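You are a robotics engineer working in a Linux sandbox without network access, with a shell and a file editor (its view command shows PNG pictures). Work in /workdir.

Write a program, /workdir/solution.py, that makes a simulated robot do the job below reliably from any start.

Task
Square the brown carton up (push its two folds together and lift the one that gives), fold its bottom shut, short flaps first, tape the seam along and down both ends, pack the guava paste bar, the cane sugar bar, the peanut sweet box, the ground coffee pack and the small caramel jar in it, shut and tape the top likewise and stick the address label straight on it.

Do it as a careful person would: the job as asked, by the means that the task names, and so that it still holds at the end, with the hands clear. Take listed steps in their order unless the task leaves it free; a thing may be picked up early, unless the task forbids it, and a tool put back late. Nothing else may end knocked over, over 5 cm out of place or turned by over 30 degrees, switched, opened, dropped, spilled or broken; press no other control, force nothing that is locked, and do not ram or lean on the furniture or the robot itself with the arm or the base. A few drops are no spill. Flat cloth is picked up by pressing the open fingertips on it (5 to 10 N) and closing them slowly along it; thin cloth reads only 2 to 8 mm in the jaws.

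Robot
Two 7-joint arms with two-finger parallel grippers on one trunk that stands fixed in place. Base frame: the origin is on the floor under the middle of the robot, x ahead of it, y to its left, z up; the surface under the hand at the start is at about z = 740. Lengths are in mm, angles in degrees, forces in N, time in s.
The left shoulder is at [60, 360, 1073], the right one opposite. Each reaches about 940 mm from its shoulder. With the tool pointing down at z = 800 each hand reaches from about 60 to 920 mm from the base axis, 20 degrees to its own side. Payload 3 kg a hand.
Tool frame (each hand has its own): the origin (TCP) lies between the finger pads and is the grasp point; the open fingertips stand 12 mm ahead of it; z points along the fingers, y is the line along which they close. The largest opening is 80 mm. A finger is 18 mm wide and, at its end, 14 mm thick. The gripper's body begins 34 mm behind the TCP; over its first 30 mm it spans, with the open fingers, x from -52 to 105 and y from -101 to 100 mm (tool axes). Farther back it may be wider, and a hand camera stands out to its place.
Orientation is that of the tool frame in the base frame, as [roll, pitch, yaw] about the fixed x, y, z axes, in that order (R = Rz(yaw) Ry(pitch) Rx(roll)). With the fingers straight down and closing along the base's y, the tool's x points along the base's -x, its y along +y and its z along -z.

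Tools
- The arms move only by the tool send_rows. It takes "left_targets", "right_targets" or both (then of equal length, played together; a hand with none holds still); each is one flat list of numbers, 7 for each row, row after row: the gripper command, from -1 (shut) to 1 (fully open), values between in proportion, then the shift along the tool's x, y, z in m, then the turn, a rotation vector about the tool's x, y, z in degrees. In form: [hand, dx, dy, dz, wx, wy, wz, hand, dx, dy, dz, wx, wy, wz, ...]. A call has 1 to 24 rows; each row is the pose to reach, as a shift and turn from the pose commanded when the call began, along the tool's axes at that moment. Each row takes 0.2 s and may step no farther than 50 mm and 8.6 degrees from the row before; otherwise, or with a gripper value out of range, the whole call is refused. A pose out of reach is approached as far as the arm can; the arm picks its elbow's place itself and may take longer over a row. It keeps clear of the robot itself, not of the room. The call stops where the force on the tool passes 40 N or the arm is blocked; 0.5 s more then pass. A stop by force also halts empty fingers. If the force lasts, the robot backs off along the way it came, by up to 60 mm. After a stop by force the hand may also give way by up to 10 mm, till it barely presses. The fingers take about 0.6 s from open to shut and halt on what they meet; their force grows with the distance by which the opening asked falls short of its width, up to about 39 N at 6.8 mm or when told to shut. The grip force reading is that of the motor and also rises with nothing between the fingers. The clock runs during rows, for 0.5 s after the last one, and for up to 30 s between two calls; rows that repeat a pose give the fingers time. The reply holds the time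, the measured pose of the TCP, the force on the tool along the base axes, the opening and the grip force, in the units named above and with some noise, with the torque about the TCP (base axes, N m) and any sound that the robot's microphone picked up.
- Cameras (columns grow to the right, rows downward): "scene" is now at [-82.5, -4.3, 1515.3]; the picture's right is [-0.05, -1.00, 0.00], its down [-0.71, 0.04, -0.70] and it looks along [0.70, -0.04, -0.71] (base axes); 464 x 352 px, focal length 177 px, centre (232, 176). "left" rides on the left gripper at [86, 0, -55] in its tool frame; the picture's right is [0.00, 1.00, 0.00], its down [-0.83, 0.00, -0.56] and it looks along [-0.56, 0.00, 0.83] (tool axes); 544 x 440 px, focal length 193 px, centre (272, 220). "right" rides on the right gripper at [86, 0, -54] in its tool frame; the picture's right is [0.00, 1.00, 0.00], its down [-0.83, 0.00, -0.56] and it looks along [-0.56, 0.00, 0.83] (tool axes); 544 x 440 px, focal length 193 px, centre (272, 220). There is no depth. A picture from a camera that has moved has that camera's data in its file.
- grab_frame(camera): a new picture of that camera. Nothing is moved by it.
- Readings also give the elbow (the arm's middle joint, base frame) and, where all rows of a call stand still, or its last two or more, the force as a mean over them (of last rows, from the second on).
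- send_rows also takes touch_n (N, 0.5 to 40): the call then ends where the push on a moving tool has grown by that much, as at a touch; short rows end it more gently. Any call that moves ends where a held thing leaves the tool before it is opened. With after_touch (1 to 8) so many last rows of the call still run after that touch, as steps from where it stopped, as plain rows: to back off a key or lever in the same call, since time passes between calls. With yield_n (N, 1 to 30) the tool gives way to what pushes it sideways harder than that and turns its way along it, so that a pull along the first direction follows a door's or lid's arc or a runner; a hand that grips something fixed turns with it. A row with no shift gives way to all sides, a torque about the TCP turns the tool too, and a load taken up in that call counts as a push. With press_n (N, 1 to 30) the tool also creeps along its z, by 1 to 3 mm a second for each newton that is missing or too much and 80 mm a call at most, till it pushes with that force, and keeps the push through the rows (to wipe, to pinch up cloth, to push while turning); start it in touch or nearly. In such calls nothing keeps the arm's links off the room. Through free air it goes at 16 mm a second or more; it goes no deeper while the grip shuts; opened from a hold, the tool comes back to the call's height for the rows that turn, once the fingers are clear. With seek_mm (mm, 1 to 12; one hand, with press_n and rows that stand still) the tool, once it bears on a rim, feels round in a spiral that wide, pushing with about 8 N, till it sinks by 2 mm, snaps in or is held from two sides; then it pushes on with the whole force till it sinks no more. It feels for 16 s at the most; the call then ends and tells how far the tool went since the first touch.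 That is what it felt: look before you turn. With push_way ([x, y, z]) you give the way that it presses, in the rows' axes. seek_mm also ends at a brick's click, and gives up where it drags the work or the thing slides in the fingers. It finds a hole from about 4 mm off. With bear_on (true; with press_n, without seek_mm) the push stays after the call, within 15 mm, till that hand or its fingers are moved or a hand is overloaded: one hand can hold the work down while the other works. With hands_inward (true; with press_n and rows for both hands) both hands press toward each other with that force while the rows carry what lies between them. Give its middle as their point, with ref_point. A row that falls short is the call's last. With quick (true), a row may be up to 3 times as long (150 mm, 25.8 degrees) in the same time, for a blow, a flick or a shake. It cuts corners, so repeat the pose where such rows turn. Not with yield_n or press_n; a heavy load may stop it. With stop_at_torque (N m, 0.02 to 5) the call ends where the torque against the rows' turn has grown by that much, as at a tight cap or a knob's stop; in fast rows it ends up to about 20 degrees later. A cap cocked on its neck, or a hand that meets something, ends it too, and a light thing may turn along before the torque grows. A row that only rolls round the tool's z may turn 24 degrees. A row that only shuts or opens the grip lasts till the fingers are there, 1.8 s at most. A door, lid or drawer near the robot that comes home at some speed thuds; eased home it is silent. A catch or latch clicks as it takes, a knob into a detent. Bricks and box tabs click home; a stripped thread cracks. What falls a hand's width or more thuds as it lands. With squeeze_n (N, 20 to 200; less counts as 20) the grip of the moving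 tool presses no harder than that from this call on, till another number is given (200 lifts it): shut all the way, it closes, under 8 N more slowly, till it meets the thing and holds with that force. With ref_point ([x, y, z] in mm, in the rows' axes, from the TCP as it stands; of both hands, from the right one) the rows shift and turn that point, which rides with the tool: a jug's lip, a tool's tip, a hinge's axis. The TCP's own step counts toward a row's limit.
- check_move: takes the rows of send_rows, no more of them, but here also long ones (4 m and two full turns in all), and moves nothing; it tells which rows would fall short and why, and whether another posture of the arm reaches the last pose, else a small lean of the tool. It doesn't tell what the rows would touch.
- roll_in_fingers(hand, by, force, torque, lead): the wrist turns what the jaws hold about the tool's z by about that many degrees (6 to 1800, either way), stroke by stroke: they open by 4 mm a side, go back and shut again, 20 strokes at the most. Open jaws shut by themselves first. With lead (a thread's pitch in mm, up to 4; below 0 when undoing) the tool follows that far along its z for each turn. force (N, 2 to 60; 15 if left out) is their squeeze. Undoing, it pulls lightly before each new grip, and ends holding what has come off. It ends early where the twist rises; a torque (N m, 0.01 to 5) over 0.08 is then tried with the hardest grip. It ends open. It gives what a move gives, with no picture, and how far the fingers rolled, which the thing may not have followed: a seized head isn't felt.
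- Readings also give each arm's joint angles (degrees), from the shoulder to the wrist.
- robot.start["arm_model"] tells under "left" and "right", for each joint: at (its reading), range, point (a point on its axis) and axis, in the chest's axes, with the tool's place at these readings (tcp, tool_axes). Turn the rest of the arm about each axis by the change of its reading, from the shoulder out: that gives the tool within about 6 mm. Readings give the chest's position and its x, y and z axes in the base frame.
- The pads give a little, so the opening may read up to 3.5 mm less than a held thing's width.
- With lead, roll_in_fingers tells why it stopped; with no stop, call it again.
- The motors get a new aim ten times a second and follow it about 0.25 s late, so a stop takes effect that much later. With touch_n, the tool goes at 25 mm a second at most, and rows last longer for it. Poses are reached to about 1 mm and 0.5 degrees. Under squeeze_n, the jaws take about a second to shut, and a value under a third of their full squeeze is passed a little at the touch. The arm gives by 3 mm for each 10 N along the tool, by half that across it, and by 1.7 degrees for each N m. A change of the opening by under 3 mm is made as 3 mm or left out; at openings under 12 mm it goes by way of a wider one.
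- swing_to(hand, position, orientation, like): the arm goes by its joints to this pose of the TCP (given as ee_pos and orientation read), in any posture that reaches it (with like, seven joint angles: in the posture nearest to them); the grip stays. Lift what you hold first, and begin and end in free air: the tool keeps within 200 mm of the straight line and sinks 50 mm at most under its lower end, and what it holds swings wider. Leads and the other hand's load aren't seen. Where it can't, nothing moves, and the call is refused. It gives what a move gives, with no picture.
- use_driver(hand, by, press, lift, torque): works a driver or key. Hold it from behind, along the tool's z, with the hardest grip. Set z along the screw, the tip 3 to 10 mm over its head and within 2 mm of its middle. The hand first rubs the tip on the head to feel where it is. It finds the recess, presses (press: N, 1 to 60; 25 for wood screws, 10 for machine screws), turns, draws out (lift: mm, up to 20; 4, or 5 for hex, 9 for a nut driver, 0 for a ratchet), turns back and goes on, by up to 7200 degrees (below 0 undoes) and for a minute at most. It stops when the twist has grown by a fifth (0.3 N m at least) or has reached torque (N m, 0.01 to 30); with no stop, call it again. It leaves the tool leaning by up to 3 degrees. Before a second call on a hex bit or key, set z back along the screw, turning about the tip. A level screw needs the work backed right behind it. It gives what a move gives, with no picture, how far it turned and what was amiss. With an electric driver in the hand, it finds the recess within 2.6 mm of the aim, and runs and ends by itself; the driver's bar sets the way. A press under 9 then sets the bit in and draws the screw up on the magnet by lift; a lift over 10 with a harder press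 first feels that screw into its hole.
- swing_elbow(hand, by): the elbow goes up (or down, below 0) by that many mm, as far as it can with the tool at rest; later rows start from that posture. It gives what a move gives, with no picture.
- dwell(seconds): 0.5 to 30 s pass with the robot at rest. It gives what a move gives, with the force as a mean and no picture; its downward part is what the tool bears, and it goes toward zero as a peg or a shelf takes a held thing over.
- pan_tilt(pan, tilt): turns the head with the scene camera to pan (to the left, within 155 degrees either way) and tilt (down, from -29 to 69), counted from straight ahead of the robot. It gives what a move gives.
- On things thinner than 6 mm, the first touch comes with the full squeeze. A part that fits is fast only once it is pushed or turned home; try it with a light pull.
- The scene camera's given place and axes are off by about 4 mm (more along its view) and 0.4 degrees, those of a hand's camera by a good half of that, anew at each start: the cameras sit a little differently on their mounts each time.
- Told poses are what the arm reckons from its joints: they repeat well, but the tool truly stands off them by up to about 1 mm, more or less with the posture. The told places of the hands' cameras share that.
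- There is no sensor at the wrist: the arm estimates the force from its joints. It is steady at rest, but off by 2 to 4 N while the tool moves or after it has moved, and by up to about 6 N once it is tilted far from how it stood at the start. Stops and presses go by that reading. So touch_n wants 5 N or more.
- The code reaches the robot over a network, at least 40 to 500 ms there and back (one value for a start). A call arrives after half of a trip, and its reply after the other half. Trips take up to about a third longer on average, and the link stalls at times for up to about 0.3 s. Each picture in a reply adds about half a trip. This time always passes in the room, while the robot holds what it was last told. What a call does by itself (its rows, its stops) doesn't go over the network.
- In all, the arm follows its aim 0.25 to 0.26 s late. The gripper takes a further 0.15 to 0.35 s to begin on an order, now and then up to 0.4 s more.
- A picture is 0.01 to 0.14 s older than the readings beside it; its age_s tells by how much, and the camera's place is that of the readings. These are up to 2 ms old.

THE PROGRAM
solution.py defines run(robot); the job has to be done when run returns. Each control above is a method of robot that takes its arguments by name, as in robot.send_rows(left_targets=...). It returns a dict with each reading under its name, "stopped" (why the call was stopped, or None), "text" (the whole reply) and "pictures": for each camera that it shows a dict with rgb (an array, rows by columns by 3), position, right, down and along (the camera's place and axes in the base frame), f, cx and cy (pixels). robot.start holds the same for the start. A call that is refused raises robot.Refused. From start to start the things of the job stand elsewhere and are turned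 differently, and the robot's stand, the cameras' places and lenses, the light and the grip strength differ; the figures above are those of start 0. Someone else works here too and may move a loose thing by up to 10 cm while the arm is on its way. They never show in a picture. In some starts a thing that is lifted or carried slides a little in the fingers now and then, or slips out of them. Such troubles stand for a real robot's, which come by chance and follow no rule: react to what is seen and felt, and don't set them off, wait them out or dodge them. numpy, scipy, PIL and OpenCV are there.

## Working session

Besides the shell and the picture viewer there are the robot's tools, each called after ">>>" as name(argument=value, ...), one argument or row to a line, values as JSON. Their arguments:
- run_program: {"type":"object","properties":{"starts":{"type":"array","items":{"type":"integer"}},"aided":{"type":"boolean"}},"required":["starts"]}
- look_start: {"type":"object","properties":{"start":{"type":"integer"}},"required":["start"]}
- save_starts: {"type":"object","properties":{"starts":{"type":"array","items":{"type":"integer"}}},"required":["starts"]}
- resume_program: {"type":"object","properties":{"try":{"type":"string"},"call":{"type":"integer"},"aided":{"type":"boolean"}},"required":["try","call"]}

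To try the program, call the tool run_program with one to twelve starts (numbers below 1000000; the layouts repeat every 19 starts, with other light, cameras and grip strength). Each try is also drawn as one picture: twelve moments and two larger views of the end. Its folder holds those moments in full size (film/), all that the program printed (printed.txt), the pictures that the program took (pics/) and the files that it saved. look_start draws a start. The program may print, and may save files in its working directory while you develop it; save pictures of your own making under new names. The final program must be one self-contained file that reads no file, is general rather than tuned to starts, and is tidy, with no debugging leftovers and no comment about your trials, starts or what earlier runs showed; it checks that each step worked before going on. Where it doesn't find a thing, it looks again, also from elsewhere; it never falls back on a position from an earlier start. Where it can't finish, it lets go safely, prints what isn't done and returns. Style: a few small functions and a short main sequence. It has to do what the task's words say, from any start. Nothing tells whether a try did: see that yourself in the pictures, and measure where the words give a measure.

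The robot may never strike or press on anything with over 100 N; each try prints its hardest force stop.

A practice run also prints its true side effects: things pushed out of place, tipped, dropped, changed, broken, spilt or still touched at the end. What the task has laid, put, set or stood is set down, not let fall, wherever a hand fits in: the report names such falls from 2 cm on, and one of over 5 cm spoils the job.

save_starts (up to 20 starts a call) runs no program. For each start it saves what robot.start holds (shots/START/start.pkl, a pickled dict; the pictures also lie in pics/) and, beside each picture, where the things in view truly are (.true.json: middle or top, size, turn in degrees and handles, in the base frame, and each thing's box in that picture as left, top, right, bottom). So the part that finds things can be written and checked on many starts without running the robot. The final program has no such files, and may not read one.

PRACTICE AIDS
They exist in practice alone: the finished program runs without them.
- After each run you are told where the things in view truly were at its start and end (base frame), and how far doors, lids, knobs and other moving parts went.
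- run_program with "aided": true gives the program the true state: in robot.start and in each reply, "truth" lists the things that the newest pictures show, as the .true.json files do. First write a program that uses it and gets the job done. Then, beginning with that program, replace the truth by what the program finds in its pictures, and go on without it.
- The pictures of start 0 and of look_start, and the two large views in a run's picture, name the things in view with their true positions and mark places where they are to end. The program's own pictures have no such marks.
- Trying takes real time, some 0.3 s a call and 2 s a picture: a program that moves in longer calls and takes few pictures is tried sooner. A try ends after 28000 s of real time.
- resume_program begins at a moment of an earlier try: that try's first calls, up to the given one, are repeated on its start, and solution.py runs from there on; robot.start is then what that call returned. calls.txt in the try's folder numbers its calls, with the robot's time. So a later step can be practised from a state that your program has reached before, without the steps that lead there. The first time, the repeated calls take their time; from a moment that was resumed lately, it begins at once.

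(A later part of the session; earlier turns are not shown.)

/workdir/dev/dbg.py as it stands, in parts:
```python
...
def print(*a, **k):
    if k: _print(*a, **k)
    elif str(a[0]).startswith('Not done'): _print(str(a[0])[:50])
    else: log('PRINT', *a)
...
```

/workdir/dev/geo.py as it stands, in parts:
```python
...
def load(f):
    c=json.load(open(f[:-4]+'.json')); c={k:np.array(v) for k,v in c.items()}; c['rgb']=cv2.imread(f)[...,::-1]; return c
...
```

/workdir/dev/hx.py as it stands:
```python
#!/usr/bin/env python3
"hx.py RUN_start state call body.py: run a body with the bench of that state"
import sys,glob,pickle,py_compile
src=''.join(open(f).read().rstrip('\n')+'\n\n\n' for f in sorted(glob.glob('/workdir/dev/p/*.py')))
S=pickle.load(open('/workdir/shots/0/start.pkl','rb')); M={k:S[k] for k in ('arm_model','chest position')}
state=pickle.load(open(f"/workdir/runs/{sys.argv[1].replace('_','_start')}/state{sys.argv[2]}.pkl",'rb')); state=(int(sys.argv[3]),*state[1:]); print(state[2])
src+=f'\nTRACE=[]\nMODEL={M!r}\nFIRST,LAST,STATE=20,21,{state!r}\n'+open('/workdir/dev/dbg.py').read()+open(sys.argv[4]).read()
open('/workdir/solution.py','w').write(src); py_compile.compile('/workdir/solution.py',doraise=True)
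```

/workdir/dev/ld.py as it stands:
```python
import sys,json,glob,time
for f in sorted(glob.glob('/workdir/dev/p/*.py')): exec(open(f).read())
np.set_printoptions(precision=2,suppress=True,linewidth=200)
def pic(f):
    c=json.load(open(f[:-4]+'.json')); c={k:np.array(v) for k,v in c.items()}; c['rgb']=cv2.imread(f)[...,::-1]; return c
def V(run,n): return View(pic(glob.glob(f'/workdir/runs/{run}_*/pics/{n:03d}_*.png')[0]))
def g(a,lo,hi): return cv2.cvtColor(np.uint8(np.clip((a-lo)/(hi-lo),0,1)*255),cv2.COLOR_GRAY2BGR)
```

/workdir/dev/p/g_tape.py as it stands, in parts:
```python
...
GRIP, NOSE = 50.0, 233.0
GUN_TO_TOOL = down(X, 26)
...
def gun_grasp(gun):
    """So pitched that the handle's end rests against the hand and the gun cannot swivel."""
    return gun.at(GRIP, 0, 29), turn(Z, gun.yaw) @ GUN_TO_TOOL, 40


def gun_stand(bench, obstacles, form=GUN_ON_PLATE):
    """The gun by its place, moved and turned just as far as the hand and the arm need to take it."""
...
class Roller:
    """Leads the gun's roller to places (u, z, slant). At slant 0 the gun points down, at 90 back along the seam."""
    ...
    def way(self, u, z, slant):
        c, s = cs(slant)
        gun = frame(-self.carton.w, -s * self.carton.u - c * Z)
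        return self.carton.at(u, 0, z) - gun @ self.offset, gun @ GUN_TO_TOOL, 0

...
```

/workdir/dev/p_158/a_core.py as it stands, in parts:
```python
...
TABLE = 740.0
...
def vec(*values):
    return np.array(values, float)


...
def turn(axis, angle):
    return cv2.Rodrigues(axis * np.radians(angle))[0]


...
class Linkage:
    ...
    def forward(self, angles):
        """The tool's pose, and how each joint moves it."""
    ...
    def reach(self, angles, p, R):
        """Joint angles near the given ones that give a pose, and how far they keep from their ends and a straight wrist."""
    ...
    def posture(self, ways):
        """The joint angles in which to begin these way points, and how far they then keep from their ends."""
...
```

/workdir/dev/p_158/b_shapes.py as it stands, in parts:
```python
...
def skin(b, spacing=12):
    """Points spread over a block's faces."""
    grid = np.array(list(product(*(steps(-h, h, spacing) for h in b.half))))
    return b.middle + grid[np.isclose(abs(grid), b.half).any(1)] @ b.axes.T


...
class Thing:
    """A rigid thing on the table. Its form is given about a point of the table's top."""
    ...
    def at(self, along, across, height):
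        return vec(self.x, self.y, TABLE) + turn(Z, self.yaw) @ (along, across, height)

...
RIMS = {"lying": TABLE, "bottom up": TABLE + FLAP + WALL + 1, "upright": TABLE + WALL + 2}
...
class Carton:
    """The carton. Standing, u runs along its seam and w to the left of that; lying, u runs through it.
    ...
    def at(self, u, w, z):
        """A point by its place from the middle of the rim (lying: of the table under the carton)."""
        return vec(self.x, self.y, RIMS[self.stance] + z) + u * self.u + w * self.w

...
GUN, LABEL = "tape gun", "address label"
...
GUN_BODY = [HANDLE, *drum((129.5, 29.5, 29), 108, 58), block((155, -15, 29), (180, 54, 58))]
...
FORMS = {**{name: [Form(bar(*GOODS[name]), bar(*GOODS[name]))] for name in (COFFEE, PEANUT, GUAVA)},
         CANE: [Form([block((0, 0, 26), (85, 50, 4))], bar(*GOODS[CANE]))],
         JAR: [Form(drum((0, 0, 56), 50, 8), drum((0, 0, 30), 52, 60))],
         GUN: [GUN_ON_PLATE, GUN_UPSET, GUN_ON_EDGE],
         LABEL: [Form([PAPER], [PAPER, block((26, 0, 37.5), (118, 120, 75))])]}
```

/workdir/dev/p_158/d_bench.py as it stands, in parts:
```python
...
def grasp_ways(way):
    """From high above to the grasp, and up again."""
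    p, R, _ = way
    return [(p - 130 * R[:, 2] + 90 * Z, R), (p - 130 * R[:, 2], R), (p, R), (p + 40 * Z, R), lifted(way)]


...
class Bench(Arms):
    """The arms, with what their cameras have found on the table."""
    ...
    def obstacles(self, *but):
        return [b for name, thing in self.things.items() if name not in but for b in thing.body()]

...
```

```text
truly, at the start (base frame, mm): guava paste bar middle [640.0, 247.0, 756.0], turned 70.0 degrees; brown carton inside top [665.0, 25.0, 828.0], turned -90.0 degrees; cane sugar bar middle [889.0, 184.0, 754.0], turned 103.0 degrees; peanut sweet box middle [727.0, 263.0, 757.0], turned 109.0 degrees; ground coffee pack middle [784.0, 404.0, 759.0], turned -85.0 degrees; small caramel jar middle [615.0, 386.0, 770.0], turned -27.0 degrees; address label middle [695.0, -535.0, 815.0], turned -90.0 degrees; brown carton back bottom flap middle [616.0, -145.0, 752.0], turned to 0.0 degrees (shut 90.0, open 0.0); brown carton back wall middle [710.0, -145.0, 752.0], turned to 178.0 degrees (shut 90.0, open 0.0); brown carton left bottom flap middle [620.0, 60.0, 749.0], turned to 0.0 degrees (shut 90.0, open 0.0); brown carton front bottom flap middle [616.0, 25.0, 742.0], turned to 0.0 degrees (shut 90.0, open 0.0); red tape gun middle [724.0, -366.0, 769.0], turned 2.0 degrees; brown carton left wall middle [710.0, 60.0, 749.0], turned to 2.0 degrees (shut 90.0, open 0.0); brown carton back top flap middle [804.0, -145.0, 752.0], turned to 0.0 degrees (shut 90.0, open 0.0)
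truly, at the end (base frame, mm): brown carton middle [686.0, 47.0, 876.0], turned 137.0 degrees; guava paste bar middle [630.0, 520.0, 756.0], turned 90.0 degrees; brown carton inside top [627.0, -16.0, 921.0], turned 137.0 degrees; cane sugar bar middle [889.0, 184.0, 754.0], turned 103.0 degrees; peanut sweet box middle [727.0, 263.0, 757.0], turned 109.0 degrees; ground coffee pack middle [784.0, 404.0, 759.0], turned -85.0 degrees; small caramel jar middle [615.0, 386.0, 770.0], turned -27.0 degrees; address label middle [695.0, -535.0, 815.0], turned -90.0 degrees; brown carton left bottom flap middle [684.0, -69.0, 923.0], turned to 90.0 degrees (shut 90.0, open 0.0); brown carton back bottom flap middle [596.0, -47.0, 927.0], turned to 90.0 degrees (shut 90.0, open 0.0); brown carton left wall middle [716.0, -99.0, 876.0], turned to 89.5 degrees (shut 90.0, open 0.0); brown carton back wall middle [567.0, -79.0, 876.0], turned to 90.5 degrees (shut 90.0, open 0.0); brown carton right bottom flap middle [569.0, 38.0, 923.0], turned to 90.0 degrees (shut 90.0, open 0.0); red tape gun middle [694.0, -370.0, 769.0], turned -11.0 degrees; brown carton right wall middle [538.0, 68.0, 876.0], turned to 89.5 degrees (shut 90.0, open 0.0); brown carton front bottom flap middle [657.0, 16.0, 927.0], turned to 90.3 degrees (shut 90.0, open 0.0)
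truly, parts that move: brown carton back bottom flap turns from 90 (shut) to 0 (open) degrees: 0 at the start, -90 to 90.4 on the way, 90 at the end; brown carton back wall turns from 90 (shut) to 0 (open) degrees: 178 at the start, 45 to 178 on the way, 90.5 at the end; brown carton left bottom flap turns from 90 (shut) to 0 (open) degrees: 0 at the start, 0 to 124.2 on the way, 90 at the end; brown carton front bottom flap turns from 90 (shut) to 0 (open) degrees: 0 at the start, -108.7 to 90.3 on the way, 90.3 at the end; brown carton left wall turns from 90 (shut) to 0 (open) degrees: 2 at the start, 2 to 135 on the way, 89.5 at the end; brown carton back top flap turns from 90 (shut) to 0 (open) degrees: 0 at the start, 0 to 1.3 on the way, 1.3 at the end; brown carton left top flap turns from 90 (shut) to 0 (open) degrees: 0 at the start, 0 to 0 on the way, 0 at the end; brown carton front top flap turns from 90 (shut) to 0 (open) degrees: 0 at the start, -0.6 to 2 on the way, 2 at the end
Trouble at 'tape the bottom': a pose was out of reach
Trouble at 'tape the bottom': a pose was out of reach
Trouble at 'tape the bottom': a pose was out of reach
Trouble at 'tape the bottom': a pose was out of reach
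Trouble at 'tape the bottom': a pose was out of reach
Trouble at 'tape the bottom': a pose was out of reach
Trouble at 'tape the bottom': a pose was out of reach
Trouble at 'tape the bottom': a pose was out of reach
Not done: tape the bottom; turn the carton over; set it straight; spread the long top flaps; spread the short top flaps; pack the guava paste bar; pack the cane sugar bar; pack the peanut sweet box; pack the ground coffee pack; pack the small caramel jar; fold the short top flaps; fold the long top flaps; tape the top; lay the label on it; press the label on; put the gun back

start 175: the program ran to its end; ended at 1561 s after 617 calls; force stops 0; side effects: none; picture: runs/159_start175/film.png
truly, at the start (base frame, mm): brown carton middle [710.0, 175.0, 742.0], turned -90.0 degrees; guava paste bar middle [705.0, 369.0, 756.0], turned -170.0 degrees; brown carton inside top [665.0, 175.0, 828.0], turned -90.0 degrees; cane sugar bar middle [699.0, 594.0, 754.0], turned -83.0 degrees; peanut sweet box middle [860.0, 403.0, 757.0], turned -34.0 degrees; ground coffee pack middle [831.0, 554.0, 759.0], turned 152.0 degrees; small caramel jar middle [570.0, 477.0, 770.0], turned -170.0 degrees; address label middle [695.0, -385.0, 815.0], turned -90.0 degrees; brown carton back bottom flap middle [616.0, 5.0, 752.0], turned to 0.0 degrees (shut 90.0, open 0.0); brown carton back wall middle [710.0, 5.0, 752.0], turned to 178.0 degrees (shut 90.0, open 0.0); red tape gun middle [724.0, -216.0, 769.0], turned 2.0 degrees; brown carton front bottom flap middle [616.0, 175.0, 742.0], turned to 0.0 degrees (shut 90.0, open 0.0); brown carton left bottom flap middle [620.0, 210.0, 749.0], turned to 0.0 degrees (shut 90.0, open 0.0);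 brown carton back top flap middle [804.0, 5.0, 752.0], turned to 0.0 degrees (shut 90.0, open 0.0); brown carton left wall middle [710.0, 210.0, 749.0], turned to 2.0 degrees (shut 90.0, open 0.0)
truly, at the end (base frame, mm): brown carton middle [577.0, -15.0, 792.0], turned 139.0 degrees; address label middle [619.0, 12.0, 845.0], turned -131.0 degrees; label feeder middle [721.0, -385.0, 777.0], turned -90.0 degrees; brown carton right top flap middle [573.0, 105.0, 839.0], turned to 89.9 degrees (shut 90.0, open 0.0); brown carton back top flap middle [658.0, 88.0, 843.0], turned to 90.0 degrees (shut 90.0, open 0.0); red tape gun middle [721.0, -215.0, 769.0], turned 2.0 degrees; brown carton right wall middle [539.0, 133.0, 792.0], turned to 87.9 degrees (shut 90.0, open 0.0); brown carton back wall middle [686.0, 120.0, 792.0], turned to 92.1 degrees (shut 90.0, open 0.0); brown carton front top flap middle [605.0, 18.0, 843.0], turned to 90.1 degrees (shut 90.0, open 0.0); brown carton left top flap middle [690.0, 0.0, 839.0], turned to 89.9 degrees (shut 90.0, open 0.0); brown carton left wall middle [724.0, -27.0, 792.0], turned to 87.9 degrees (shut 90.0, open 0.0)
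truly, parts that move: brown carton back bottom flap turns from 90 (shut) to 0 (open) degrees: 0 at the start, -90.3 to 90.4 on the way, 90 at the end; brown carton back wall turns from 90 (shut) to 0 (open) degrees: 178 at the start, 45 to 178 on the way, 92.1 at the end; brown carton front bottom flap turns from 90 (shut) to 0 (open) degrees: 0 at the start, -109.5 to 90.3 on the way, 90 at the end; brown carton left bottom flap turns from 90 (shut) to 0 (open) degrees: 0 at the start, 0 to 124.6 on the way, 89.7 at the end; brown carton back top flap turns from 90 (shut) to 0 (open) degrees: 0 at the start, -109.1 to 90.3 on the way, 90 at the end; brown carton left wall turns from 90 (shut) to 0 (open) degrees: 2 at the start, 2 to 135 on the way, 87.9 at the end; brown carton left top flap turns from 90 (shut) to 0 (open) degrees: 0 at the start, -100.8 to 124.8 on the way, 89.9 at the end; brown carton front top flap turns from 90 (shut) to 0 (open) degrees: 0 at the start, -90.1 to 90.3 on the way, 90.1 at the end
Trouble at 'tape the top': it slipped out of the fingers
Trouble at 'tape the top': a pose was out of reach

start 176: the program ran to its end; ended at 1043 s after 553 calls; force stops 0; side effects: gift sugar on the floor; picture: runs/159_start176/film.png
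truly, at the start (base frame, mm): brown carton middle [708.0, 8.0, 742.0], turned -80.0 degrees; guava paste bar middle [644.0, 219.0, 756.0], turned -94.0 degrees; brown carton inside top [664.0, 0.0, 828.0], turned -80.0 degrees; cane sugar bar middle [749.0, 217.0, 754.0], turned 169.0 degrees; peanut sweet box middle [934.0, 243.0, 757.0], turned -67.0 degrees; ground coffee pack middle [765.0, 371.0, 759.0], turned -84.0 degrees; small caramel jar middle [865.0, 455.0, 770.0], turned -39.0 degrees; address label middle [665.0, -553.0, 815.0], turned -117.0 degrees; brown carton back bottom flap middle [645.0, -176.0, 752.0], turned to 0.0 degrees (shut 90.0, open 0.0); brown carton left bottom flap middle [613.0, 27.0, 749.0], turned to 0.0 degrees (shut 90.0, open 0.0); brown carton front bottom flap middle [615.0, -8.0, 742.0], turned to 0.0 degrees (shut 90.0, open 0.0); brown carton left wall middle [701.0, 43.0, 749.0], turned to 2.0 degrees (shut 90.0, open 0.0); brown carton back wall middle [737.0, -159.0, 752.0], turned to 178.0 degrees (shut 90.0, open 0.0); brown carton left top flap middle [790.0, 58.0, 749.0], turned to 0.0 degrees (shut 90.0, open 0.0)
truly, at the end (base frame, mm): brown carton middle [565.0, -87.0, 792.0], turned 136.0 degrees; guava paste bar middle [668.0, -88.0, 763.0], turned 47.0 degrees; brown carton inside top [625.0, -25.0, 748.0], turned 136.0 degrees; peanut sweet box middle [934.0, 243.0, 757.0], turned -67.0 degrees; ground coffee pack middle [765.0, 371.0, 759.0], turned -84.0 degrees; small caramel jar middle [865.0, 455.0, 770.0], turned -39.0 degrees; address label middle [665.0, -553.0, 815.0], turned -117.0 degrees; brown carton front top flap middle [544.0, -109.0, 874.0], turned to -44.1 degrees (shut 90.0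, open 0.0); brown carton left top flap middle [735.0, -128.0, 867.0], turned to -49.3 degrees (shut 90.0, open 0.0); brown carton right top flap middle [510.0, 84.0, 867.0], turned to -49.6 degrees (shut 90.0, open 0.0); brown carton back top flap middle [705.0, 68.0, 868.0], turned to -55.0 degrees (shut 90.0, open 0.0); red tape gun middle [766.0, -330.0, 769.0], turned -10.0 degrees; brown carton left wall middle [711.0, -107.0, 792.0], turned to 87.9 degrees (shut 90.0, open 0.0); label feeder middle [688.0, -565.0, 777.0], turned -117.0 degrees; brown carton right wall middle [534.0, 62.0, 792.0], turned to 87.9 degrees (shut 90.0, open 0.0); brown carton back wall middle [680.0, 42.0, 792.0], turned to 92.1 degrees (shut 90.0, open 0.0)
truly, parts that move: brown carton back bottom flap turns from 90 (shut) to 0 (open) degrees: 0 at the start, -89.9 to 90.3 on the way, 90 at the end; brown carton left bottom flap turns from 90 (shut) to 0 (open) degrees: 0 at the start, 0 to 123.9 on the way, 89.8 at the end; brown carton front bottom flap turns from 90 (shut) to 0 (open) degrees: 0 at the start, -108.8 to 90.3 on the way, 90.1 at the end; brown carton left wall turns from 90 (shut) to 0 (open) degrees: 2 at the start, 2 to 135 on the way, 87.9 at the end; brown carton back wall turns from 90 (shut) to 0 (open) degrees: 178 at the start, 45 to 178 on the way, 92.1 at the end; brown carton left top flap turns from 90 (shut) to 0 (open) degrees: 0 at the start, -100.5 to 0.1 on the way, -49.3 at the end; brown carton back top flap turns from 90 (shut) to 0 (open) degrees: 0 at the start, -109.4 to 2.4 on the way, -55 at the end; brown carton front top flap turns from 90 (shut) to 0 (open) degrees: 0 at the start, -90 to 1 on the way, -44.1 at the end
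Trouble at 'pack the guava paste bar': it slipped out of the fingers
Trouble at 'pack the cane sugar bar': something is in the way of the fingers
Trouble at 'pack the cane sugar bar': it slipped out of the fingers
Trouble at 'pack the cane sugar bar': a pose was out of reach
Trouble at 'pack the cane sugar bar': the arm finds no way there
Trouble at 'pack the cane sugar bar': the arm finds no way there
Trouble at 'pack the cane sugar bar': the arm finds no way there
Trouble at 'pack the cane sugar bar': a pose was out of reach
Trouble at 'pack the cane sugar bar': a pose was out of reach
Not done: pack the cane sugar bar; pack the peanut sweet box; pack the ground coffee pack; pack the small caramel jar; fold the short top flaps; fold the long top flaps; tape the top; lay the label on it; press the label on; put the gun back

start 177: the program ran to its end; ended at 1151 s after 550 calls; force stops 0; side effects: none; picture: runs/159_start177/film.png
truly, at the start (base frame, mm): brown carton middle [676.0, 15.0, 742.0], turned -80.0 degrees; guava paste bar middle [622.0, 216.0, 756.0], turned 133.0 degrees; brown carton inside top [632.0, 7.0, 828.0], turned -80.0 degrees; cane sugar bar middle [860.0, 263.0, 754.0], turned -134.0 degrees; peanut sweet box middle [738.0, 280.0, 757.0], turned -119.0 degrees; ground coffee pack middle [865.0, 412.0, 759.0], turned 116.0 degrees; small caramel jar middle [680.0, 434.0, 770.0], turned -130.0 degrees; address label middle [674.0, -577.0, 815.0], turned -70.0 degrees; brown carton back bottom flap middle [614.0, -169.0, 752.0], turned to 0.0 degrees (shut 90.0, open 0.0); brown carton back wall middle [707.0, -152.0, 752.0], turned to 178.0 degrees (shut 90.0, open 0.0); brown carton back top flap middle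 [799.0, -135.0, 752.0], turned to 0.0 degrees (shut 90.0, open 0.0); brown carton front bottom flap middle [583.0, -2.0, 742.0], turned to 0.0 degrees (shut 90.0, open 0.0); red tape gun middle [739.0, -374.0, 769.0], turned 0.0 degrees; brown carton left bottom flap middle [581.0, 33.0, 749.0], turned to 0.0 degrees (shut 90.0, open 0.0); brown carton left wall middle [669.0, 50.0, 749.0], turned to 2.0 degrees (shut 90.0, open 0.0); brown carton front top flap middle [768.0, 32.0, 742.0], turned to 0.0 degrees (shut 90.0, open 0.0)
truly, at the end (base frame, mm): brown carton middle [568.0, -82.0, 792.0], turned 139.0 degrees; address label middle [614.0, -59.0, 845.0], turned -131.0 degrees; red tape gun middle [745.0, -370.0, 769.0], turned -14.0 degrees; brown carton left top flap middle [683.0, -68.0, 839.0], turned to 89.9 degrees (shut 90.0, open 0.0); brown carton front top flap middle [596.0, -50.0, 843.0], turned to 90.1 degrees (shut 90.0, open 0.0); brown carton right top flap middle [566.0, 37.0, 839.0], turned to 89.9 degrees (shut 90.0, open 0.0); brown carton left wall middle [716.0, -96.0, 792.0], turned to 88.8 degrees (shut 90.0, open 0.0); brown carton back top flap middle [652.0, 18.0, 843.0], turned to 90.0 degrees (shut 90.0, open 0.0); label feeder middle [698.0, -568.0, 777.0], turned -70.0 degrees; brown carton right wall middle [533.0, 65.0, 792.0], turned to 88.8 degrees (shut 90.0, open 0.0); brown carton back wall middle [680.0, 50.0, 792.0], turned to 91.2 degrees (shut 90.0, open 0.0)
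truly, parts that move: brown carton back bottom flap turns from 90 (shut) to 0 (open) degrees: 0 at the start, -89.9 to 90.3 on the way, 90 at the end; brown carton back wall turns from 90 (shut) to 0 (open) degrees: 178 at the start, 45 to 178 on the way, 91.2 at the end; brown carton back top flap turns from 90 (shut) to 0 (open) degrees: 0 at the start, -108.7 to 90.3 on the way, 90 at the end; brown carton front bottom flap turns from 90 (shut) to 0 (open) degrees: 0 at the start, -108 to 90.3 on the way, 90 at the end; brown carton left bottom flap turns from 90 (shut) to 0 (open) degrees: 0 at the start, 0 to 127.9 on the way, 89.7 at the end; brown carton left wall turns from 90 (shut) to 0 (open) degrees: 2 at the start, 2 to 135 on the way, 88.8 at the end; brown carton front top flap turns from 90 (shut) to 0 (open) degrees: 0 at the start, -89.8 to 90.3 on the way, 90.1 at the end; brown carton left top flap turns from 90 (shut) to 0 (open) degrees: 0 at the start, -100.7 to 126.6 on the way, 89.9 at the end
Trouble at 'tape the bottom': a pose was out of reach

start 178: the program ran to its end; ended at 1268 s after 526 calls; force stops 0; side effects: none; picture: runs/159_start178/film.png
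truly, at the start (base frame, mm): guava paste bar middle [609.0, 428.0, 756.0], turned 155.0 degrees; brown carton inside top [680.0, 166.0, 828.0], turned -99.0 degrees; cane sugar bar middle [720.0, 357.0, 754.0], turned -85.0 degrees; peanut sweet box middle [840.0, 366.0, 757.0], turned -103.0 degrees; ground coffee pack middle [904.0, 495.0, 759.0], turned -53.0 degrees; small caramel jar middle [737.0, 530.0, 770.0], turned -31.0 degrees; address label middle [705.0, -370.0, 815.0], turned -115.0 degrees; brown carton back bottom flap middle [605.0, 5.0, 752.0], turned to 0.0 degrees (shut 90.0, open 0.0); brown carton right bottom flap middle [603.0, -30.0, 745.0], turned to -0.0 degrees (shut 90.0, open 0.0); brown carton left bottom flap middle [640.0, 207.0, 749.0], turned to 0.0 degrees (shut 90.0, open 0.0); brown carton back wall middle [698.0, -9.0, 752.0], turned to 178.0 degrees (shut 90.0, open 0.0); brown carton front bottom flap middle [631.0, 173.0, 742.0], turned to 0.0 degrees (shut 90.0, open 0.0)
truly, at the end (base frame, mm): brown carton middle [568.0, -17.0, 792.0], turned 142.0 degrees; address label middle [610.0, 1.0, 845.0], turned -129.0 degrees; label feeder middle [729.0, -381.0, 777.0], turned -115.0 degrees; brown carton right top flap middle [557.0, 103.0, 839.0], turned to 89.9 degrees (shut 90.0, open 0.0); brown carton back top flap middle [643.0, 90.0, 843.0], turned to 90.1 degrees (shut 90.0, open 0.0); brown carton back wall middle [669.0, 124.0, 792.0], turned to 92.2 degrees (shut 90.0, open 0.0); brown carton right wall middle [522.0, 128.0, 792.0], turned to 87.8 degrees (shut 90.0, open 0.0); red tape gun middle [745.0, -200.0, 769.0], turned -9.0 degrees; brown carton front top flap middle [594.0, 17.0, 843.0], turned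 to 90.1 degrees (shut 90.0, open 0.0); brown carton left top flap middle [680.0, 4.0, 839.0], turned to 89.9 degrees (shut 90.0, open 0.0); brown carton left wall middle [715.0, -21.0, 792.0], turned to 87.8 degrees (shut 90.0, open 0.0)
truly, parts that move: brown carton back bottom flap turns from 90 (shut) to 0 (open) degrees: 0 at the start, -89.6 to 90.3 on the way, 90 at the end; brown carton right bottom flap turns from 90 (shut) to 0 (open) degrees: -0 at the start, -0 to 123.5 on the way, 89.7 at the end; brown carton left bottom flap turns from 90 (shut) to 0 (open) degrees: 0 at the start, 0 to 125 on the way, 89.7 at the end; brown carton back wall turns from 90 (shut) to 0 (open) degrees: 178 at the start, 45 to 178 on the way, 92.2 at the end; brown carton front bottom flap turns from 90 (shut) to 0 (open) degrees: 0 at the start, -109.1 to 90.3 on the way, 90 at the end; brown carton left wall turns from 90 (shut) to 0 (open) degrees: 2 at the start, 2 to 135 on the way, 87.8 at the end; brown carton left top flap turns from 90 (shut) to 0 (open) degrees: 0 at the start, -99.5 to 125.7 on the way, 89.9 at the end; brown carton front top flap turns from 90 (shut) to 0 (open) degrees: 0 at the start, -89.1 to 90.3 on the way, 90.1 at the end

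start 179: the program ran to its end; ended at 1189 s after 502 calls; force stops 0; side effects: none; picture: runs/159_start179/film.png
truly, at the start (base frame, mm): brown carton middle [682.0, 75.0, 742.0], turned -75.0 degrees; guava paste bar middle [616.0, 301.0, 756.0], turned -99.0 degrees; brown carton inside top [639.0, 63.0, 828.0], turned -75.0 degrees; cane sugar bar middle [697.0, 403.0, 754.0], turned 104.0 degrees; peanut sweet box middle [918.0, 271.0, 757.0], turned 93.0 degrees; ground coffee pack middle [830.0, 305.0, 759.0], turned -80.0 degrees; small caramel jar middle [715.0, 301.0, 770.0], turned -162.0 degrees; address label middle [880.0, -528.0, 815.0], turned -54.0 degrees; brown carton back bottom flap middle [636.0, -114.0, 752.0], turned to 0.0 degrees (shut 90.0, open 0.0); brown carton back wall middle [727.0, -89.0, 752.0], turned to 178.0 degrees (shut 90.0, open 0.0); brown carton front bottom flap middle [592.0, 50.0, 742.0], turned to 0.0 degrees (shut 90.0, open 0.0); brown carton back top flap middle [817.0, -65.0, 752.0], turned to 0.0 degrees (shut 90.0, open 0.0); brown carton left bottom flap middle [586.0, 85.0, 749.0], turned to 0.0 degrees (shut 90.0, open 0.0); red tape gun middle [803.0, -317.0, 769.0], turned 2.0 degrees; brown carton left wall middle [673.0, 109.0, 749.0], turned to 2.0 degrees (shut 90.0, open 0.0); brown carton left top flap middle [760.0, 132.0, 749.0], turned to 0.0 degrees (shut 90.0, open 0.0)
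truly, at the end (base frame, mm): brown carton middle [567.0, -86.0, 792.0], turned 140.0 degrees; address label middle [595.0, -50.0, 845.0], turned -131.0 degrees; brown carton left top flap middle [683.0, -71.0, 839.0], turned to 89.9 degrees (shut 90.0, open 0.0); brown carton front top flap middle [595.0, -53.0, 843.0], turned to 90.2 degrees (shut 90.0, open 0.0); red tape gun middle [806.0, -338.0, 769.0], turned -10.0 degrees; brown carton left wall middle [716.0, -98.0, 792.0], turned to 89.6 degrees (shut 90.0, open 0.0); brown carton right top flap middle [563.0, 32.0, 839.0], turned to 89.9 degrees (shut 90.0, open 0.0); brown carton back top flap middle [651.0, 14.0, 843.0], turned to 90.0 degrees (shut 90.0, open 0.0); brown carton right wall middle [530.0, 60.0, 792.0], turned to 89.6 degrees (shut 90.0, open 0.0); brown carton back wall middle [679.0, 47.0, 792.0], turned to 90.4 degrees (shut 90.0, open 0.0)
truly, parts that move: brown carton back bottom flap turns from 90 (shut) to 0 (open) degrees: 0 at the start, -89.5 to 90.3 on the way, 90 at the end; brown carton back wall turns from 90 (shut) to 0 (open) degrees: 178 at the start, 45 to 178 on the way, 90.4 at the end; brown carton front bottom flap turns from 90 (shut) to 0 (open) degrees: 0 at the start, -108.9 to 90.3 on the way, 90 at the end; brown carton back top flap turns from 90 (shut) to 0 (open) degrees: 0 at the start, -109.5 to 90.3 on the way, 90 at the end; brown carton left bottom flap turns from 90 (shut) to 0 (open) degrees: 0 at the start, 0 to 127.2 on the way, 89.7 at the end; brown carton left wall turns from 90 (shut) to 0 (open) degrees: 2 at the start, 2 to 135 on the way, 89.6 at the end; brown carton left top flap turns from 90 (shut) to 0 (open) degrees: 0 at the start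, -99.3 to 126.2 on the way, 89.9 at the end; brown carton right bottom flap turns from 90 (shut) to 0 (open) degrees: -0 at the start, -0 to 121.5 on the way, 89.7 at the end
```

```bash
cd /workdir/dev; cat > t65.py <<'EOF'
from ld import *
import pickle,sys
LAY=json.load(open('lay.json')); KEY={GUN:'gun',LABEL:'label'}
S=pickle.load(open('/workdir/shots/0/start.pkl','rb'))
class Rb: start=S
GP=np.vstack([skin(b,10) for b in GUN_BODY])-(GRIP,0,29)
def path(B,g,uend=163,UB=275):
    c=B.carton; p,R,_=gun_grasp(g); r=Roller(B); low=max(-46,TABLE+64-RIMS[c.stance]); pe,Re,_=r.way(uend,low,60); pe=vec(*pe[:2],950)
    t=vec(*c.at(UB,-160,0)[:2],890); p=vec(*p[:2],889)
    ways=[(p,R),(t,R),(t,turn(Z,-80)@GUN_TO_TOOL),(t,turn(Z,c.yaw-115)@GUN_TO_TOOL),(pe,Re)]
    out=[]
    for (a,A),(b,Bm) in zip(ways,ways[1:]):
        s=cv2.Rodrigues(A.T@Bm)[0]
        out+=[(a+k*(b-a),A@cv2.Rodrigues(k*s)[0]) for k in np.linspace(0,1,7)[1:]]
    return [ways[0]]+out
for k in (2,3,0):
    B=Bench(Rb()); L=LAY[str(k)]; B.things={n:Thing(*L[KEY[n]],FORMS[n][0]) for n in KEY}; g=gun_stand(B,B.obstacles(GUN)); print(k,g.x,g.y,g.yaw)
    B.carton=Carton(626,-18,-43,'bottom up',near=88,far=88,left=45,right=50); W=path(B,g); Lk=B.linkage['right']; q=Lk.posture(grasp_ways(gun_grasp(g)))[0]
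    for p,R in grasp_ways(gun_grasp(g))[1:4]+W:
        q,m=Lk.reach(q,p,R); print('  ',p.round(),q.round(),round(m))
print(Lk.low,Lk.high)
EOF
python3 t65.py; awk '{print $3}' ../runs/159_start173/calls.txt | sed -n 120,215p | uniq -c | tr '\n' ' '; sed -n 130,215p ../runs/159_start173/calls.txt | awk '{printf "%s:%s ", $1,$2} '; sed -n 130,215p ../runs/159_start173/calls.txt | awk '$4!="send_rows"{printf "%s:%s ", $1,$4} '
```

```text
2 591 -427 -10
   [ 584. -426.  886.] [   2.   12.   -7.  147.    7.   -5. -181.] 13
   [ 640. -436.  769.] [  -6.   37.    1.  131.   12.  -14. -187.] 19
   [ 640. -436.  809.] [  -5.   31.   -0.  133.   12.  -10. -187.] 18
   [ 640. -436.  889.] [   3.   18.   -8.  136.   12.   -0. -187.] 8
   [ 653. -417.  889.] [   8.   20.  -11.  134.   12.    1. -183.] 9
   [ 666. -398.  889.] [  13.   21.  -14.  132.   11.    2. -180.] 10
   [ 679. -379.  890.] [  16.   23.  -16.  129.   11.    3. -178.] 11
   [ 692. -360.  890.] [  20.   25.  -18.  127.   10.    4. -175.] 12
   [ 705. -341.  890.] [  22.   26.  -19.  124.   10.    6. -173.] 14
   [ 718. -323.  890.] [  25.   28.  -20.  121.   10.    8. -170.] 16
   [ 718. -323.  890.] [  36.   31.  -32.  120.   10.   11. -156.] 19
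   [ 718. -323.  890.] [  45.   35.  -40.  118.   10.   16. -143.] 24
   [ 718. -323.  890.] [  51.   39.  -46.  115.   12.   22. -131.] 30
   [ 718. -323.  890.] [  54.   42.  -50.  112.   14.   30. -120.] 38
   [ 718. -323.  890.] [  56.   46.  -53.  107.   15.   38. -110.] 46
   [ 718. -323.  890.] [  56.   49.  -55.  103.   17.   46. -100.] 50
   [ 718. -323.  890.] [ 55.  53. -56.  97.  20.  56. -89.] 46
   [ 718. -323.  890.] [ 53.  56. -57.  91.  22.  65. -79.] 43
   [ 718. -323.  890.] [ 50.  58. -57.  85.  25.  73. -68.] 41
   [ 718. -323.  890.] [ 46.  60. -57.  79.  28.  81. -58.] 39
   [ 718. -323.  890.] [ 42.  62. -57.  73.  32.  88. -47.] 36
   [ 718. -323.  890.] [ 39.  63. -56.  69.  36.  93. -36.] 32
   [ 744. -310.  900.] [ 34.  60. -52.  69.  46.  90. -37.] 32
   [ 769. -298.  910.] [ 29.  57. -48.  70.  56.  87. -39.] 33
   [ 795. -285.  920.] [ 24.  55. -42.  71.  67.  83. -43.] 34
   [ 821. -273.  930.] [ 19.  55. -36.  71.  79.  81. -47.] 26
   [ 847. -260.  940.] [ 14.  56. -29.  70.  92.  79. -52.] 13
   [ 872. -248.  950.] [ 10.  59. -22.  67. 104.  79. -57.] 1
3 591.0 -377.0 -10.0
   [ 584. -376.  886.] [  20.   13.  -23.  148.  -14.   -5. -157.] 13
   [ 640. -386.  769.] [   7.   37.  -10.  132.   -5.  -14. -164.] 19
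   [ 640. -386.  809.] [   8.   30.  -10.  134.   -5.  -10. -165.] 18
   [ 640. -386.  889.] [  10.   18.  -13.  137.   -6.   -0. -165.] 8
   [ 653. -375.  889.] [  12.   19.  -13.  135.   -6.    1. -164.] 9
   [ 666. -365.  889.] [  13.   21.  -14.  132.   -6.    2. -163.] 10
   [ 679. -354.  890.] [  14.   22.  -14.  130.   -5.    3. -162.] 11
   [ 692. -344.  890.] [  15.   24.  -14.  127.   -5.    5. -161.] 13
   [ 705. -333.  890.] [  16.   26.  -14.  124.   -5.    6. -160.] 14
   [ 718. -323.  890.] [  17.   27.  -14.  121.   -5.    8. -159.] 16
   [ 718. -323.  890.] [  28.   29.  -25.  120.   -5.   11. -145.] 19
   [ 718. -323.  890.] [  37.   31.  -33.  118.   -4.   16. -132.] 24
   [ 718. -323.  890.] [  43.   34.  -38.  115.   -3.   22. -121.] 30
   [ 718. -323.  890.] [  46.   37.  -42.  112.   -1.   29. -110.] 37
   [ 718. -323.  890.] [  48.   40.  -45.  108.    2.   37. -101.] 45
   [ 718. -323.  890.] [ 49.  43. -46. 103.   5.  45. -92.] 53
   [ 718. -323.  890.] [ 48.  46. -47.  97.   8.  54. -82.] 53
   [ 718. -323.  890.] [ 47.  49. -48.  91.  12.  63. -73.] 50
   [ 718. -323.  890.] [ 44.  52. -48.  85.  16.  71. -63.] 47
   [ 718. -323.  890.] [ 41.  55. -48.  79.  20.  79. -53.] 42
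   [ 718. -323.  890.] [ 38.  57. -48.  74.  24.  86. -43.] 37
   [ 718. -323.  890.] [ 35.  59. -48.  70.  28.  91. -33.] 33
   [ 744. -310.  900.] [ 30.  56. -44.  70.  38.  87. -34.] 33
   [ 769. -298.  910.] [ 25.  53. -39.  70.  49.  83. -37.] 33
   [ 795. -285.  920.] [ 20.  52. -34.  71.  61.  80. -41.] 34
   [ 821. -273.  930.] [ 14.  52. -28.  71.  73.  77. -46.] 32
   [ 847. -260.  940.] [  9.  54. -21.  70.  86.  76. -52.] 19
   [ 872. -248.  950.] [  5.  57. -14.  66.  98.  75. -58.] 7
0 631.0 -302.0 -10.0
   [ 624. -301.  886.] [ -16.   18.   16.  133.  -65.    9. -109.] 17
   [ 680. -311.  769.] [ -6.  40.   4. 113. -83.   5. -92.] 13
   [ 680. -311.  809.] [  -9.   35.    8.  117.  -74.    8. -102.] 16
   [ 680. -311.  889.] [ -18.   24.   19.  124.  -56.   13. -119.] 21
   [ 687. -313.  889.] [ -18.   25.   19.  122.  -56.   13. -120.] 21
   [ 693. -315.  889.] [ -18.   26.   19.  121.  -55.   14. -121.] 22
   [ 699. -317.  890.] [ -19.   27.   20.  120.  -55.   14. -122.] 22
   [ 705. -319.  890.] [ -19.   27.   20.  119.  -54.   15. -123.] 23
   [ 712. -321.  890.] [ -19.   28.   20.  118.  -53.   15. -124.] 23
   [ 718. -323.  890.] [ -20.   29.   20.  117.  -53.   16. -125.] 24
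   [ 718. -323.  890.] [ -14.   28.   16.  115.  -53.   20. -111.] 28
   [ 718. -323.  890.] [  -9.   28.   13.  114.  -53.   26. -100.] 34
   [ 718. -323.  890.] [ -6.  28.  12. 112. -51.  33. -90.] 41
   [ 718. -323.  890.] [ -3.  29.  11. 109. -47.  40. -81.] 48
   [ 718. -323.  890.] [ -1.  31.  10. 105. -44.  46. -73.] 54
   [ 718. -323.  890.] [  1.  33.   9. 101. -40.  53. -65.] 61
   [ 718. -323.  890.] [  2.  35.   8.  96. -35.  60. -57.] 59
   [ 718. -323.  890.] [  3.  38.   7.  90. -30.  67. -49.] 53
   [ 718. -323.  890.] [  4.  41.   6.  85. -25.  74. -40.] 48
   [ 718. -323.  890.] [  4.  44.   5.  79. -20.  79. -32.] 42
   [ 718. -323.  890.] [  4.  46.   4.  74. -15.  84. -23.] 37
   [ 718. -323.  890.] [  3.  48.   4.  71. -10.  87. -13.] 34
   [ 744. -310.  900.] [ -3.  47.   8.  72.   0.  79. -16.] 35
   [ 769. -298.  910.] [ -9.  47.  13.  73.  11.  72. -21.] 36
   [ 795. -285.  920.] [-14.  48.  19.  74.  22.  65. -27.] 37
   [ 821. -273.  930.] [-20.  51.  26.  74.  33.  59. -34.] 37
   [ 847. -260.  940.] [-24.  57.  33.  72.  44.  54. -43.] 35
   [ 872. -248.  950.] [-27.  64.  41.  68.  53.  52. -53.] 31
[-164.  -99. -164.   37. -105.  -33. -209.] [164.  99. 164. 174. 105. 179. 119.]
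     96 s 130:265.5 131:270.0 132:270.1 133:277.1 134:278.3 135:278.4 136:279.7 137:281.9 138:283.9 139:285.7 140:287.5 141:289.1 142:292.5 143:297.3 144:298.5 145:298.6 146:300.1 147:302.6 148:304.6 149:306.1 150:307.4 151:313.1 152:316.9 153:318.6 154:321.0 155:323.0 156:325.6 157:326.4 158:329.1 159:331.1 160:335.5 161:337.0 162:338.6 163:339.6 164:341.6 165:343.6 166:346.6 167:348.4 168:350.2 169:354.4 170:355.4 171:358.0 172:362.8 173:368.9 174:370.9 175:372.7 176:378.1 177:378.9 178:379.7 179:385.0 180:386.4 181:388.8 182:390.8 183:392.8 184:394.8 185:399.7 186:401.3 187:403.3 188:405.1 189:408.5 190:412.5 191:415.4 192:419.1 193:419.3 194:419.4 195:424.5 196:424.6 197:430.8 198:435.5 199:436.7 200:436.8 201:438.3 202:440.5 203:442.5 204:443.9 205:445.1 206:450.6 207:454.4 208:456.1 209:458.5 210:460.5 211:463.1 212:463.9 213:466.3 214:468.3 215:471.9 130:grab_frame 131:swing_to 132:grab_frame 133:swing_to 135:grab_frame 142:swing_to 143:swing_to 145:grab_frame 153:swing_elbow 161:swing_elbow 163:swing_elbow 179:swing_to 185:swing_to 190:swing_to 191:swing_to 192:swing_to 193:grab_frame 194:grab_frame 195:swing_to 196:grab_frame 197:swing_to 198:swing_to 200:grab_frame 208:swing_elbow 
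```

```bash
cd /workdir/dev; cat > cl.sh <<'EOF'
#!/bin/bash
# cl.sh RUN_start from to : compact call list
sed -n "$2,$3p" /workdir/runs/${1/_/_start}/calls.txt | awk '{t=$4; sub("send_rows","r",t); sub("grab_frame","PIC",t); sub("swing_to","SW",t); sub("swing_elbow","EL",t); printf "%s:%s(%d) ", $1,t,$2}'; echo
EOF
chmod +x cl.sh; ./cl.sh 159_173 115 136; ./cl.sh 159_174 95 150; grep -n -B2 -A12 "def tape_far_end" p_148/g_tape.py; python3 - <<'EOF'
import re
s=open('hx.py').read()
s=s.replace("""state=pickle.load(open(f"/workdir/runs/{sys.argv[1].replace('_','_start')}/state{sys.argv[2]}.pkl",'rb'));""",
"""state=(0,{},dict(zip('x y yaw stance corner near far left right'.split(),eval(sys.argv[2]))),None) if ',' in sys.argv[2] else pickle.load(open(f"/workdir/runs/{sys.argv[1].replace('_','_start')}/state{sys.argv[2]}.pkl",'rb'));""")
open('hx.py','w').write(s)
EOF
```

```text
115:r(223) 116:r(225) 117:r(230) 118:r(232) 119:r(235) 120:r(236) 121:r(238) 122:r(243) 123:r(245) 124:r(247) 125:dwell(258) 126:r(261) 127:SW(262) 128:SW(265) 129:PIC(265) 130:PIC(265) 131:SW(270) 132:PIC(270) 133:SW(277) 134:r(278) 135:PIC(278) 136:r(279) 
95:SW(200) 96:r(202) 97:r(204) 98:r(206) 99:r(211) 100:r(213) 101:r(216) 102:r(217) 103:r(220) 104:r(224) 105:r(227) 106:r(229) 107:dwell(240) 108:r(243) 109:SW(245) 110:SW(248) 111:PIC(248) 112:PIC(248) 113:SW(253) 114:PIC(253) 115:SW(260) 116:r(262) 117:PIC(262) 118:r(263) 119:r(266) 120:r(268) 121:r(270) 122:r(272) 123:r(273) 124:SW(277) 125:SW(282) 126:r(284) 127:PIC(284) 128:r(286) 129:r(288) 130:r(290) 131:r(293) 132:r(294) 133:r(300) 134:r(303) 135:EL(305) 136:r(308) 137:r(310) 138:r(313) 139:r(314) 140:r(316) 141:r(319) 142:r(323) 143:EL(324) 144:r(326) 145:EL(327) 146:r(329) 147:r(331) 148:r(335) 149:r(337) 150:r(338) 
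202-
203-
204:def tape_far_end(bench, roller):
205-    """Roll up the far wall and hop onto the top. Gives where the roller meets that wall."""
206-    carton = bench.carton
207-    low = max(-46, TABLE + 64 - RIMS[carton.stance])
208-    p, R, _ = roller.way(175, low, 60)
209-    bench.move(right=(vec(780, carton.y - 260, 1085), roller.way(0, 0, 0)[1]))
210-    bench.swing("right", vec(*p[:2], 1050), R, [5 + carton.yaw, 62, 55, 70, 35, 45, -35])
211-    hold_down(bench, -70, 0, down(-carton.u, -10), 75)
212-    roller.go((175, low, 60), (168, low, 60), step=20)
213-    bench.sounds.clear()
214-    for depth in (5.5, 8):
215-        wall = roller.feel_wall(114, low, 60)
216-        roller.go(*[(wall - depth, low, 60)] * 2, (wall - depth, -18, 65), (wall - depth, 1, 68))
```

```bash
cd /workdir/dev; ./cl.sh 159_169 470 575; ./cl.sh 159_176 255 345; cat mp.py
```

```text
470:r(977) 471:r(977) 472:r(979) 473:r(981) 474:r(981) 475:r(982) 476:r(985) 477:r(985) 478:r(986) 479:r(988) 480:r(989) 481:r(990) 482:r(992) 483:r(993) 484:r(995) 485:PIC(995) 486:r(997) 487:r(999) 488:r(1001) 489:r(1003) 490:SW(1005) 491:r(1007) 492:r(1009) 493:r(1010) 494:r(1012) 495:SW(1013) 496:SW(1016) 497:SW(1019) 498:PIC(1019) 499:PIC(1019) 500:SW(1023) 501:SW(1024) 502:PIC(1024) 503:PIC(1024) 504:r(1028) 505:r(1030) 506:r(1031) 507:r(1033) 508:SW(1036) 509:r(1037) 510:r(1039) 511:r(1040) 512:r(1043) 513:SW(1046) 514:SW(1049) 515:SW(1052) 516:PIC(1052) 517:PIC(1052) 518:SW(1056) 519:SW(1057) 520:PIC(1057) 521:PIC(1057) 522:r(1061) 523:r(1063) 524:r(1064) 525:r(1066) 526:SW(1069) 527:r(1071) 528:r(1073) 529:r(1074) 530:r(1076) 531:SW(1079) 532:SW(1082) 533:SW(1085) 534:PIC(1085) 535:PIC(1086) 536:SW(1089) 537:SW(1090) 538:PIC(1090) 539:PIC(1091) 540:r(1094) 541:r(1096) 542:r(1097) 543:r(1099) 544:SW(1102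) 545:r(1104) 546:r(1106) 547:r(1107) 548:r(1109) 549:SW(1112) 550:SW(1115) 551:SW(1118) 552:PIC(1118) 553:PIC(1119) 554:SW(1122) 555:SW(1123) 556:PIC(1123) 557:PIC(1124) 558:r(1128) 559:r(1130) 560:r(1131) 561:r(1132) 562:SW(1136) 563:r(1137) 564:r(1139) 565:r(1140) 566:r(1143) 567:SW(1146) 568:SW(1149) 569:SW(1152) 570:PIC(1152) 571:PIC(1152) 572:SW(1155) 573:SW(1156) 574:PIC(1157) 575:PIC(1157) 
255:r(518) 256:r(520) 257:SW(524) 258:r(525) 259:r(527) 260:r(528) 261:r(530) 262:SW(533) 263:r(535) 264:r(537) 265:r(539) 266:r(540) 267:SW(543) 268:SW(545) 269:SW(548) 270:PIC(548) 271:PIC(549) 272:SW(551) 273:SW(552) 274:PIC(552) 275:PIC(552) 276:SW(555) 277:PIC(555) 278:SW(558) 279:r(560) 280:PIC(560) 281:r(561) 282:r(563) 283:r(565) 284:r(567) 285:r(568) 286:SW(573) 287:r(576) 288:r(578) 289:r(581) 290:r(583) 291:r(585) 292:SW(587) 293:SW(588) 294:PIC(588) 295:PIC(588) 296:SW(592) 297:PIC(592) 298:SW(597) 299:r(598) 300:PIC(599) 301:r(600) 302:r(602) 303:r(604) 304:r(606) 305:r(607) 306:r(608) 307:SW(611) 308:r(613) 309:r(615) 310:r(618) 311:r(621) 312:SW(626) 313:SW(629) 314:SW(632) 315:PIC(632) 316:PIC(632) 317:SW(635) 318:SW(635) 319:PIC(635) 320:PIC(636) 321:SW(639) 322:PIC(639) 323:SW(644) 324:r(645) 325:PIC(645) 326:r(647) 327:r(650) 328:r(652) 329:r(653) 330:r(655) 331:SW(658) 332:r(659) 333:r(661) 334:r(663) 335:r(664) 336:r(666) 337:SW(669) 338:r(671) 339:r(673) 340:r(675) 341:r(677) 342:SW(681) 343:SW(683) 344:SW(686) 345:PIC(686) 
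#!/usr/bin/env python3
"mp.py RUN_start picnumbers... -> /tmp/a.png"
import sys,glob,cv2,numpy as np
d='/workdir/runs/'+sys.argv[1].replace('_','_start')
ims=[]
for n in sys.argv[2:]:
    f=[f for f in glob.glob(f'{d}/pics/{int(n):03d}_*.png')][0]; im=cv2.resize(cv2.imread(f),(544,440))[:350].copy(); cv2.putText(im,n,(4,18),0,.6,(255,255,0),2); ims.append(im)
while len(ims)%3 and len(ims)>3: ims.append(ims[0]*0)
cv2.imwrite('/tmp/a.png',np.vstack([np.hstack(ims[i:i+3]) for i in range(0,len(ims),3)]))
```

```bash
cd /workdir/dev; cat > t66.py <<'EOF'
exec(open('t65.py').read().split('for k in (2,3,0)')[0])
def elbow(L,angles):
    R, shift = np.eye(3), np.zeros(3)
    for i,(point, axis, angle) in enumerate(zip(L.points, L.axes, angles - L.zero)):
        pt=R@point+shift
        if i==3: return pt
        R=turn(R@axis,angle)@R; shift=pt-R@point
def swivel(L,q,p,R,dz):
    z0=elbow(L,q)[2]
    for _ in range(200):
        J=L.forward(q)[2]; n=np.linalg.svd(J)[2][-1]; g=elbow(L,q+0.1*n)[2]-elbow(L,q-0.1*n)[2]
        q2,_=L.reach(q+np.sign(g*dz)*n,p,R); z=elbow(L,q2)[2]
        if (z-elbow(L,q)[2])*dz<=0 or abs(z-z0)>abs(dz): break
        q=q2
    return q
if __name__=='__main__':
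  for k,y,yaw in ((2,-20,-45),(3,-18,-40),(0,-8,-38),(4,57,-37),(7,82,-40)):
    B=Bench(Rb()); L=LAY[str(k)]; B.things={n:Thing(*L[KEY[n]],FORMS[n][0]) for n in KEY}; g=gun_stand(B,B.obstacles(GUN))
    c=B.carton=Carton(626,y,yaw,'bottom up',near=88,far=88,left=45,right=50); W=path(B,g); Lk=B.linkage['right']; q=Lk.posture(grasp_ways(gun_grasp(g)))[0]
    for p,R in grasp_ways(gun_grasp(g))[1:4]+W[:-6]: q,m=Lk.reach(q,p,R)
    print(k,'flat',q.round(),elbow(Lk,q).round()); q=swivel(Lk,q,p,R,300); print('   top',q.round(),elbow(Lk,q).round())
    for p,R in W[-6:]: q,m=Lk.reach(q,p,R)
    print('   end',q.round(),elbow(Lk,q).round())
    for z in (1130,1070): q1=swivel(Lk,q,p,R,min(-1,z-elbow(Lk,q)[2])); print('   ',z,q1.round(),elbow(Lk,q1).round())
    q,_=Lk.reach(vec(5+yaw,62,55,70,35,45,-35),vec(*Roller(B).way(175,-46,60)[0][:2],1050),R); q,_=Lk.reach(q,p+50*Z,R); q,_=Lk.reach(q,p,R); print('   old',q.round(),elbow(Lk,q).round())
EOF
python3 t66.py; ./mp.py 159_169 $(ls ../runs/159_start169/pics | cut -c1-3 | sort -u | awk '$1>=425 && $1<=499' | tr '\n' ' '); ls ../runs/159_start169/pics | grep png | awk -F_ '$1>=415 && $1<=499' | tr '\n' ' '
```

```text
2 flat [ 41.  62. -58.  73.  37.  93. -36.] [ 333. -216. 1181.]
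   top [ 14.  46. -13.  75.   2.  85. -18.] [ 339. -309. 1235.]
   end [-18.  56.  22.  72.  74.  59. -59.] [ 359. -423. 1188.]
    1130 [-39.  72.  61.  75.  32.  41. -46.] [ 348. -503. 1131.]
    1070 [-45.  87.  77.  76.   1.  37. -31.] [ 339. -529. 1071.]
   old [-38.  70.  58.  75.  36.  42. -48.] [ 349. -497. 1138.]
3 flat [ 32.  61. -46.  63.  27.  93. -33.] [ 349. -247. 1175.]
   top [  7.  51.  -1.  64.  -8.  89. -17.] [ 357. -327. 1205.]
   end [-22.  67.  37.  59.  53.  58. -50.] [ 373. -431. 1135.]
    1130 [-24.  69.  41.  59.  48.  56. -49.] [ 372. -439. 1130.]
    1070 [-36.  86.  74.  62.   5.  47. -33.] [ 363. -482. 1071.]
   old [-30.  74.  55.  60.  33.  51. -44.] [ 369. -459. 1112.]
0 flat [  5.  55.   4.  58. -11.  92. -17.] [ 364. -327. 1187.]
   top [  8.  55.  -1.  58.  -8.  91. -18.] [ 363. -320. 1188.]
   end [-18.  71.  37.  52.  50.  60. -47.] [ 379. -414. 1114.]
    1130 [-19.  71.  38.  52.  49.  60. -47.] [ 379. -416. 1113.]
    1070 [-30.  85.  70.  54.  10.  52. -34.] [ 373. -452. 1071.]
   old [-25.  77.  54.  53.  31.  55. -42.] [ 377. -435. 1097.]
4 flat [ 13.  61.  -1.  47.  -6.  97. -15.] [ 369. -292. 1152.]
   top [ 13.  61.  -2.  47.  -6.  97. -15.] [ 369. -291. 1153.]
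   end [-12.  74.  37.  47.  50.  57. -45.] [ 385. -375. 1099.]
    1130 [-12.  74.  39.  47.  48.  57. -44.] [ 385. -377. 1098.]
    1070 [-21.  85.  66.  49.  15.  50. -35.] [ 384. -403. 1070.]
   old [-17.  79.  54.  48.  31.  53. -40.] [ 385. -392. 1085.]
7 flat [ 12.  57.   3.  54.  -7.  95. -10.] [ 363. -292. 1175.]
   top [ 14.  57.  -0.  54.  -5.  94. -11.] [ 361. -287. 1176.]
   end [-14.  68.  39.  58.  54.  49. -49.] [ 380. -388. 1130.]
    1130 [-15.  69.  40.  58.  53.  49. -49.] [ 380. -388. 1129.]
    1070 [-27.  86.  73.  61.   7.  40. -32.] [ 378. -433. 1071.]
   old [-22.  76.  56.  60.  33.  43. -43.] [ 380. -413. 1108.]
421_left.png 422_right.png 425_right.png 429_right.png 473_left.png 474_right.png 475_left.png 476_right.png 478_left.png 480_right.png 483_right.png 487_right.png 
```

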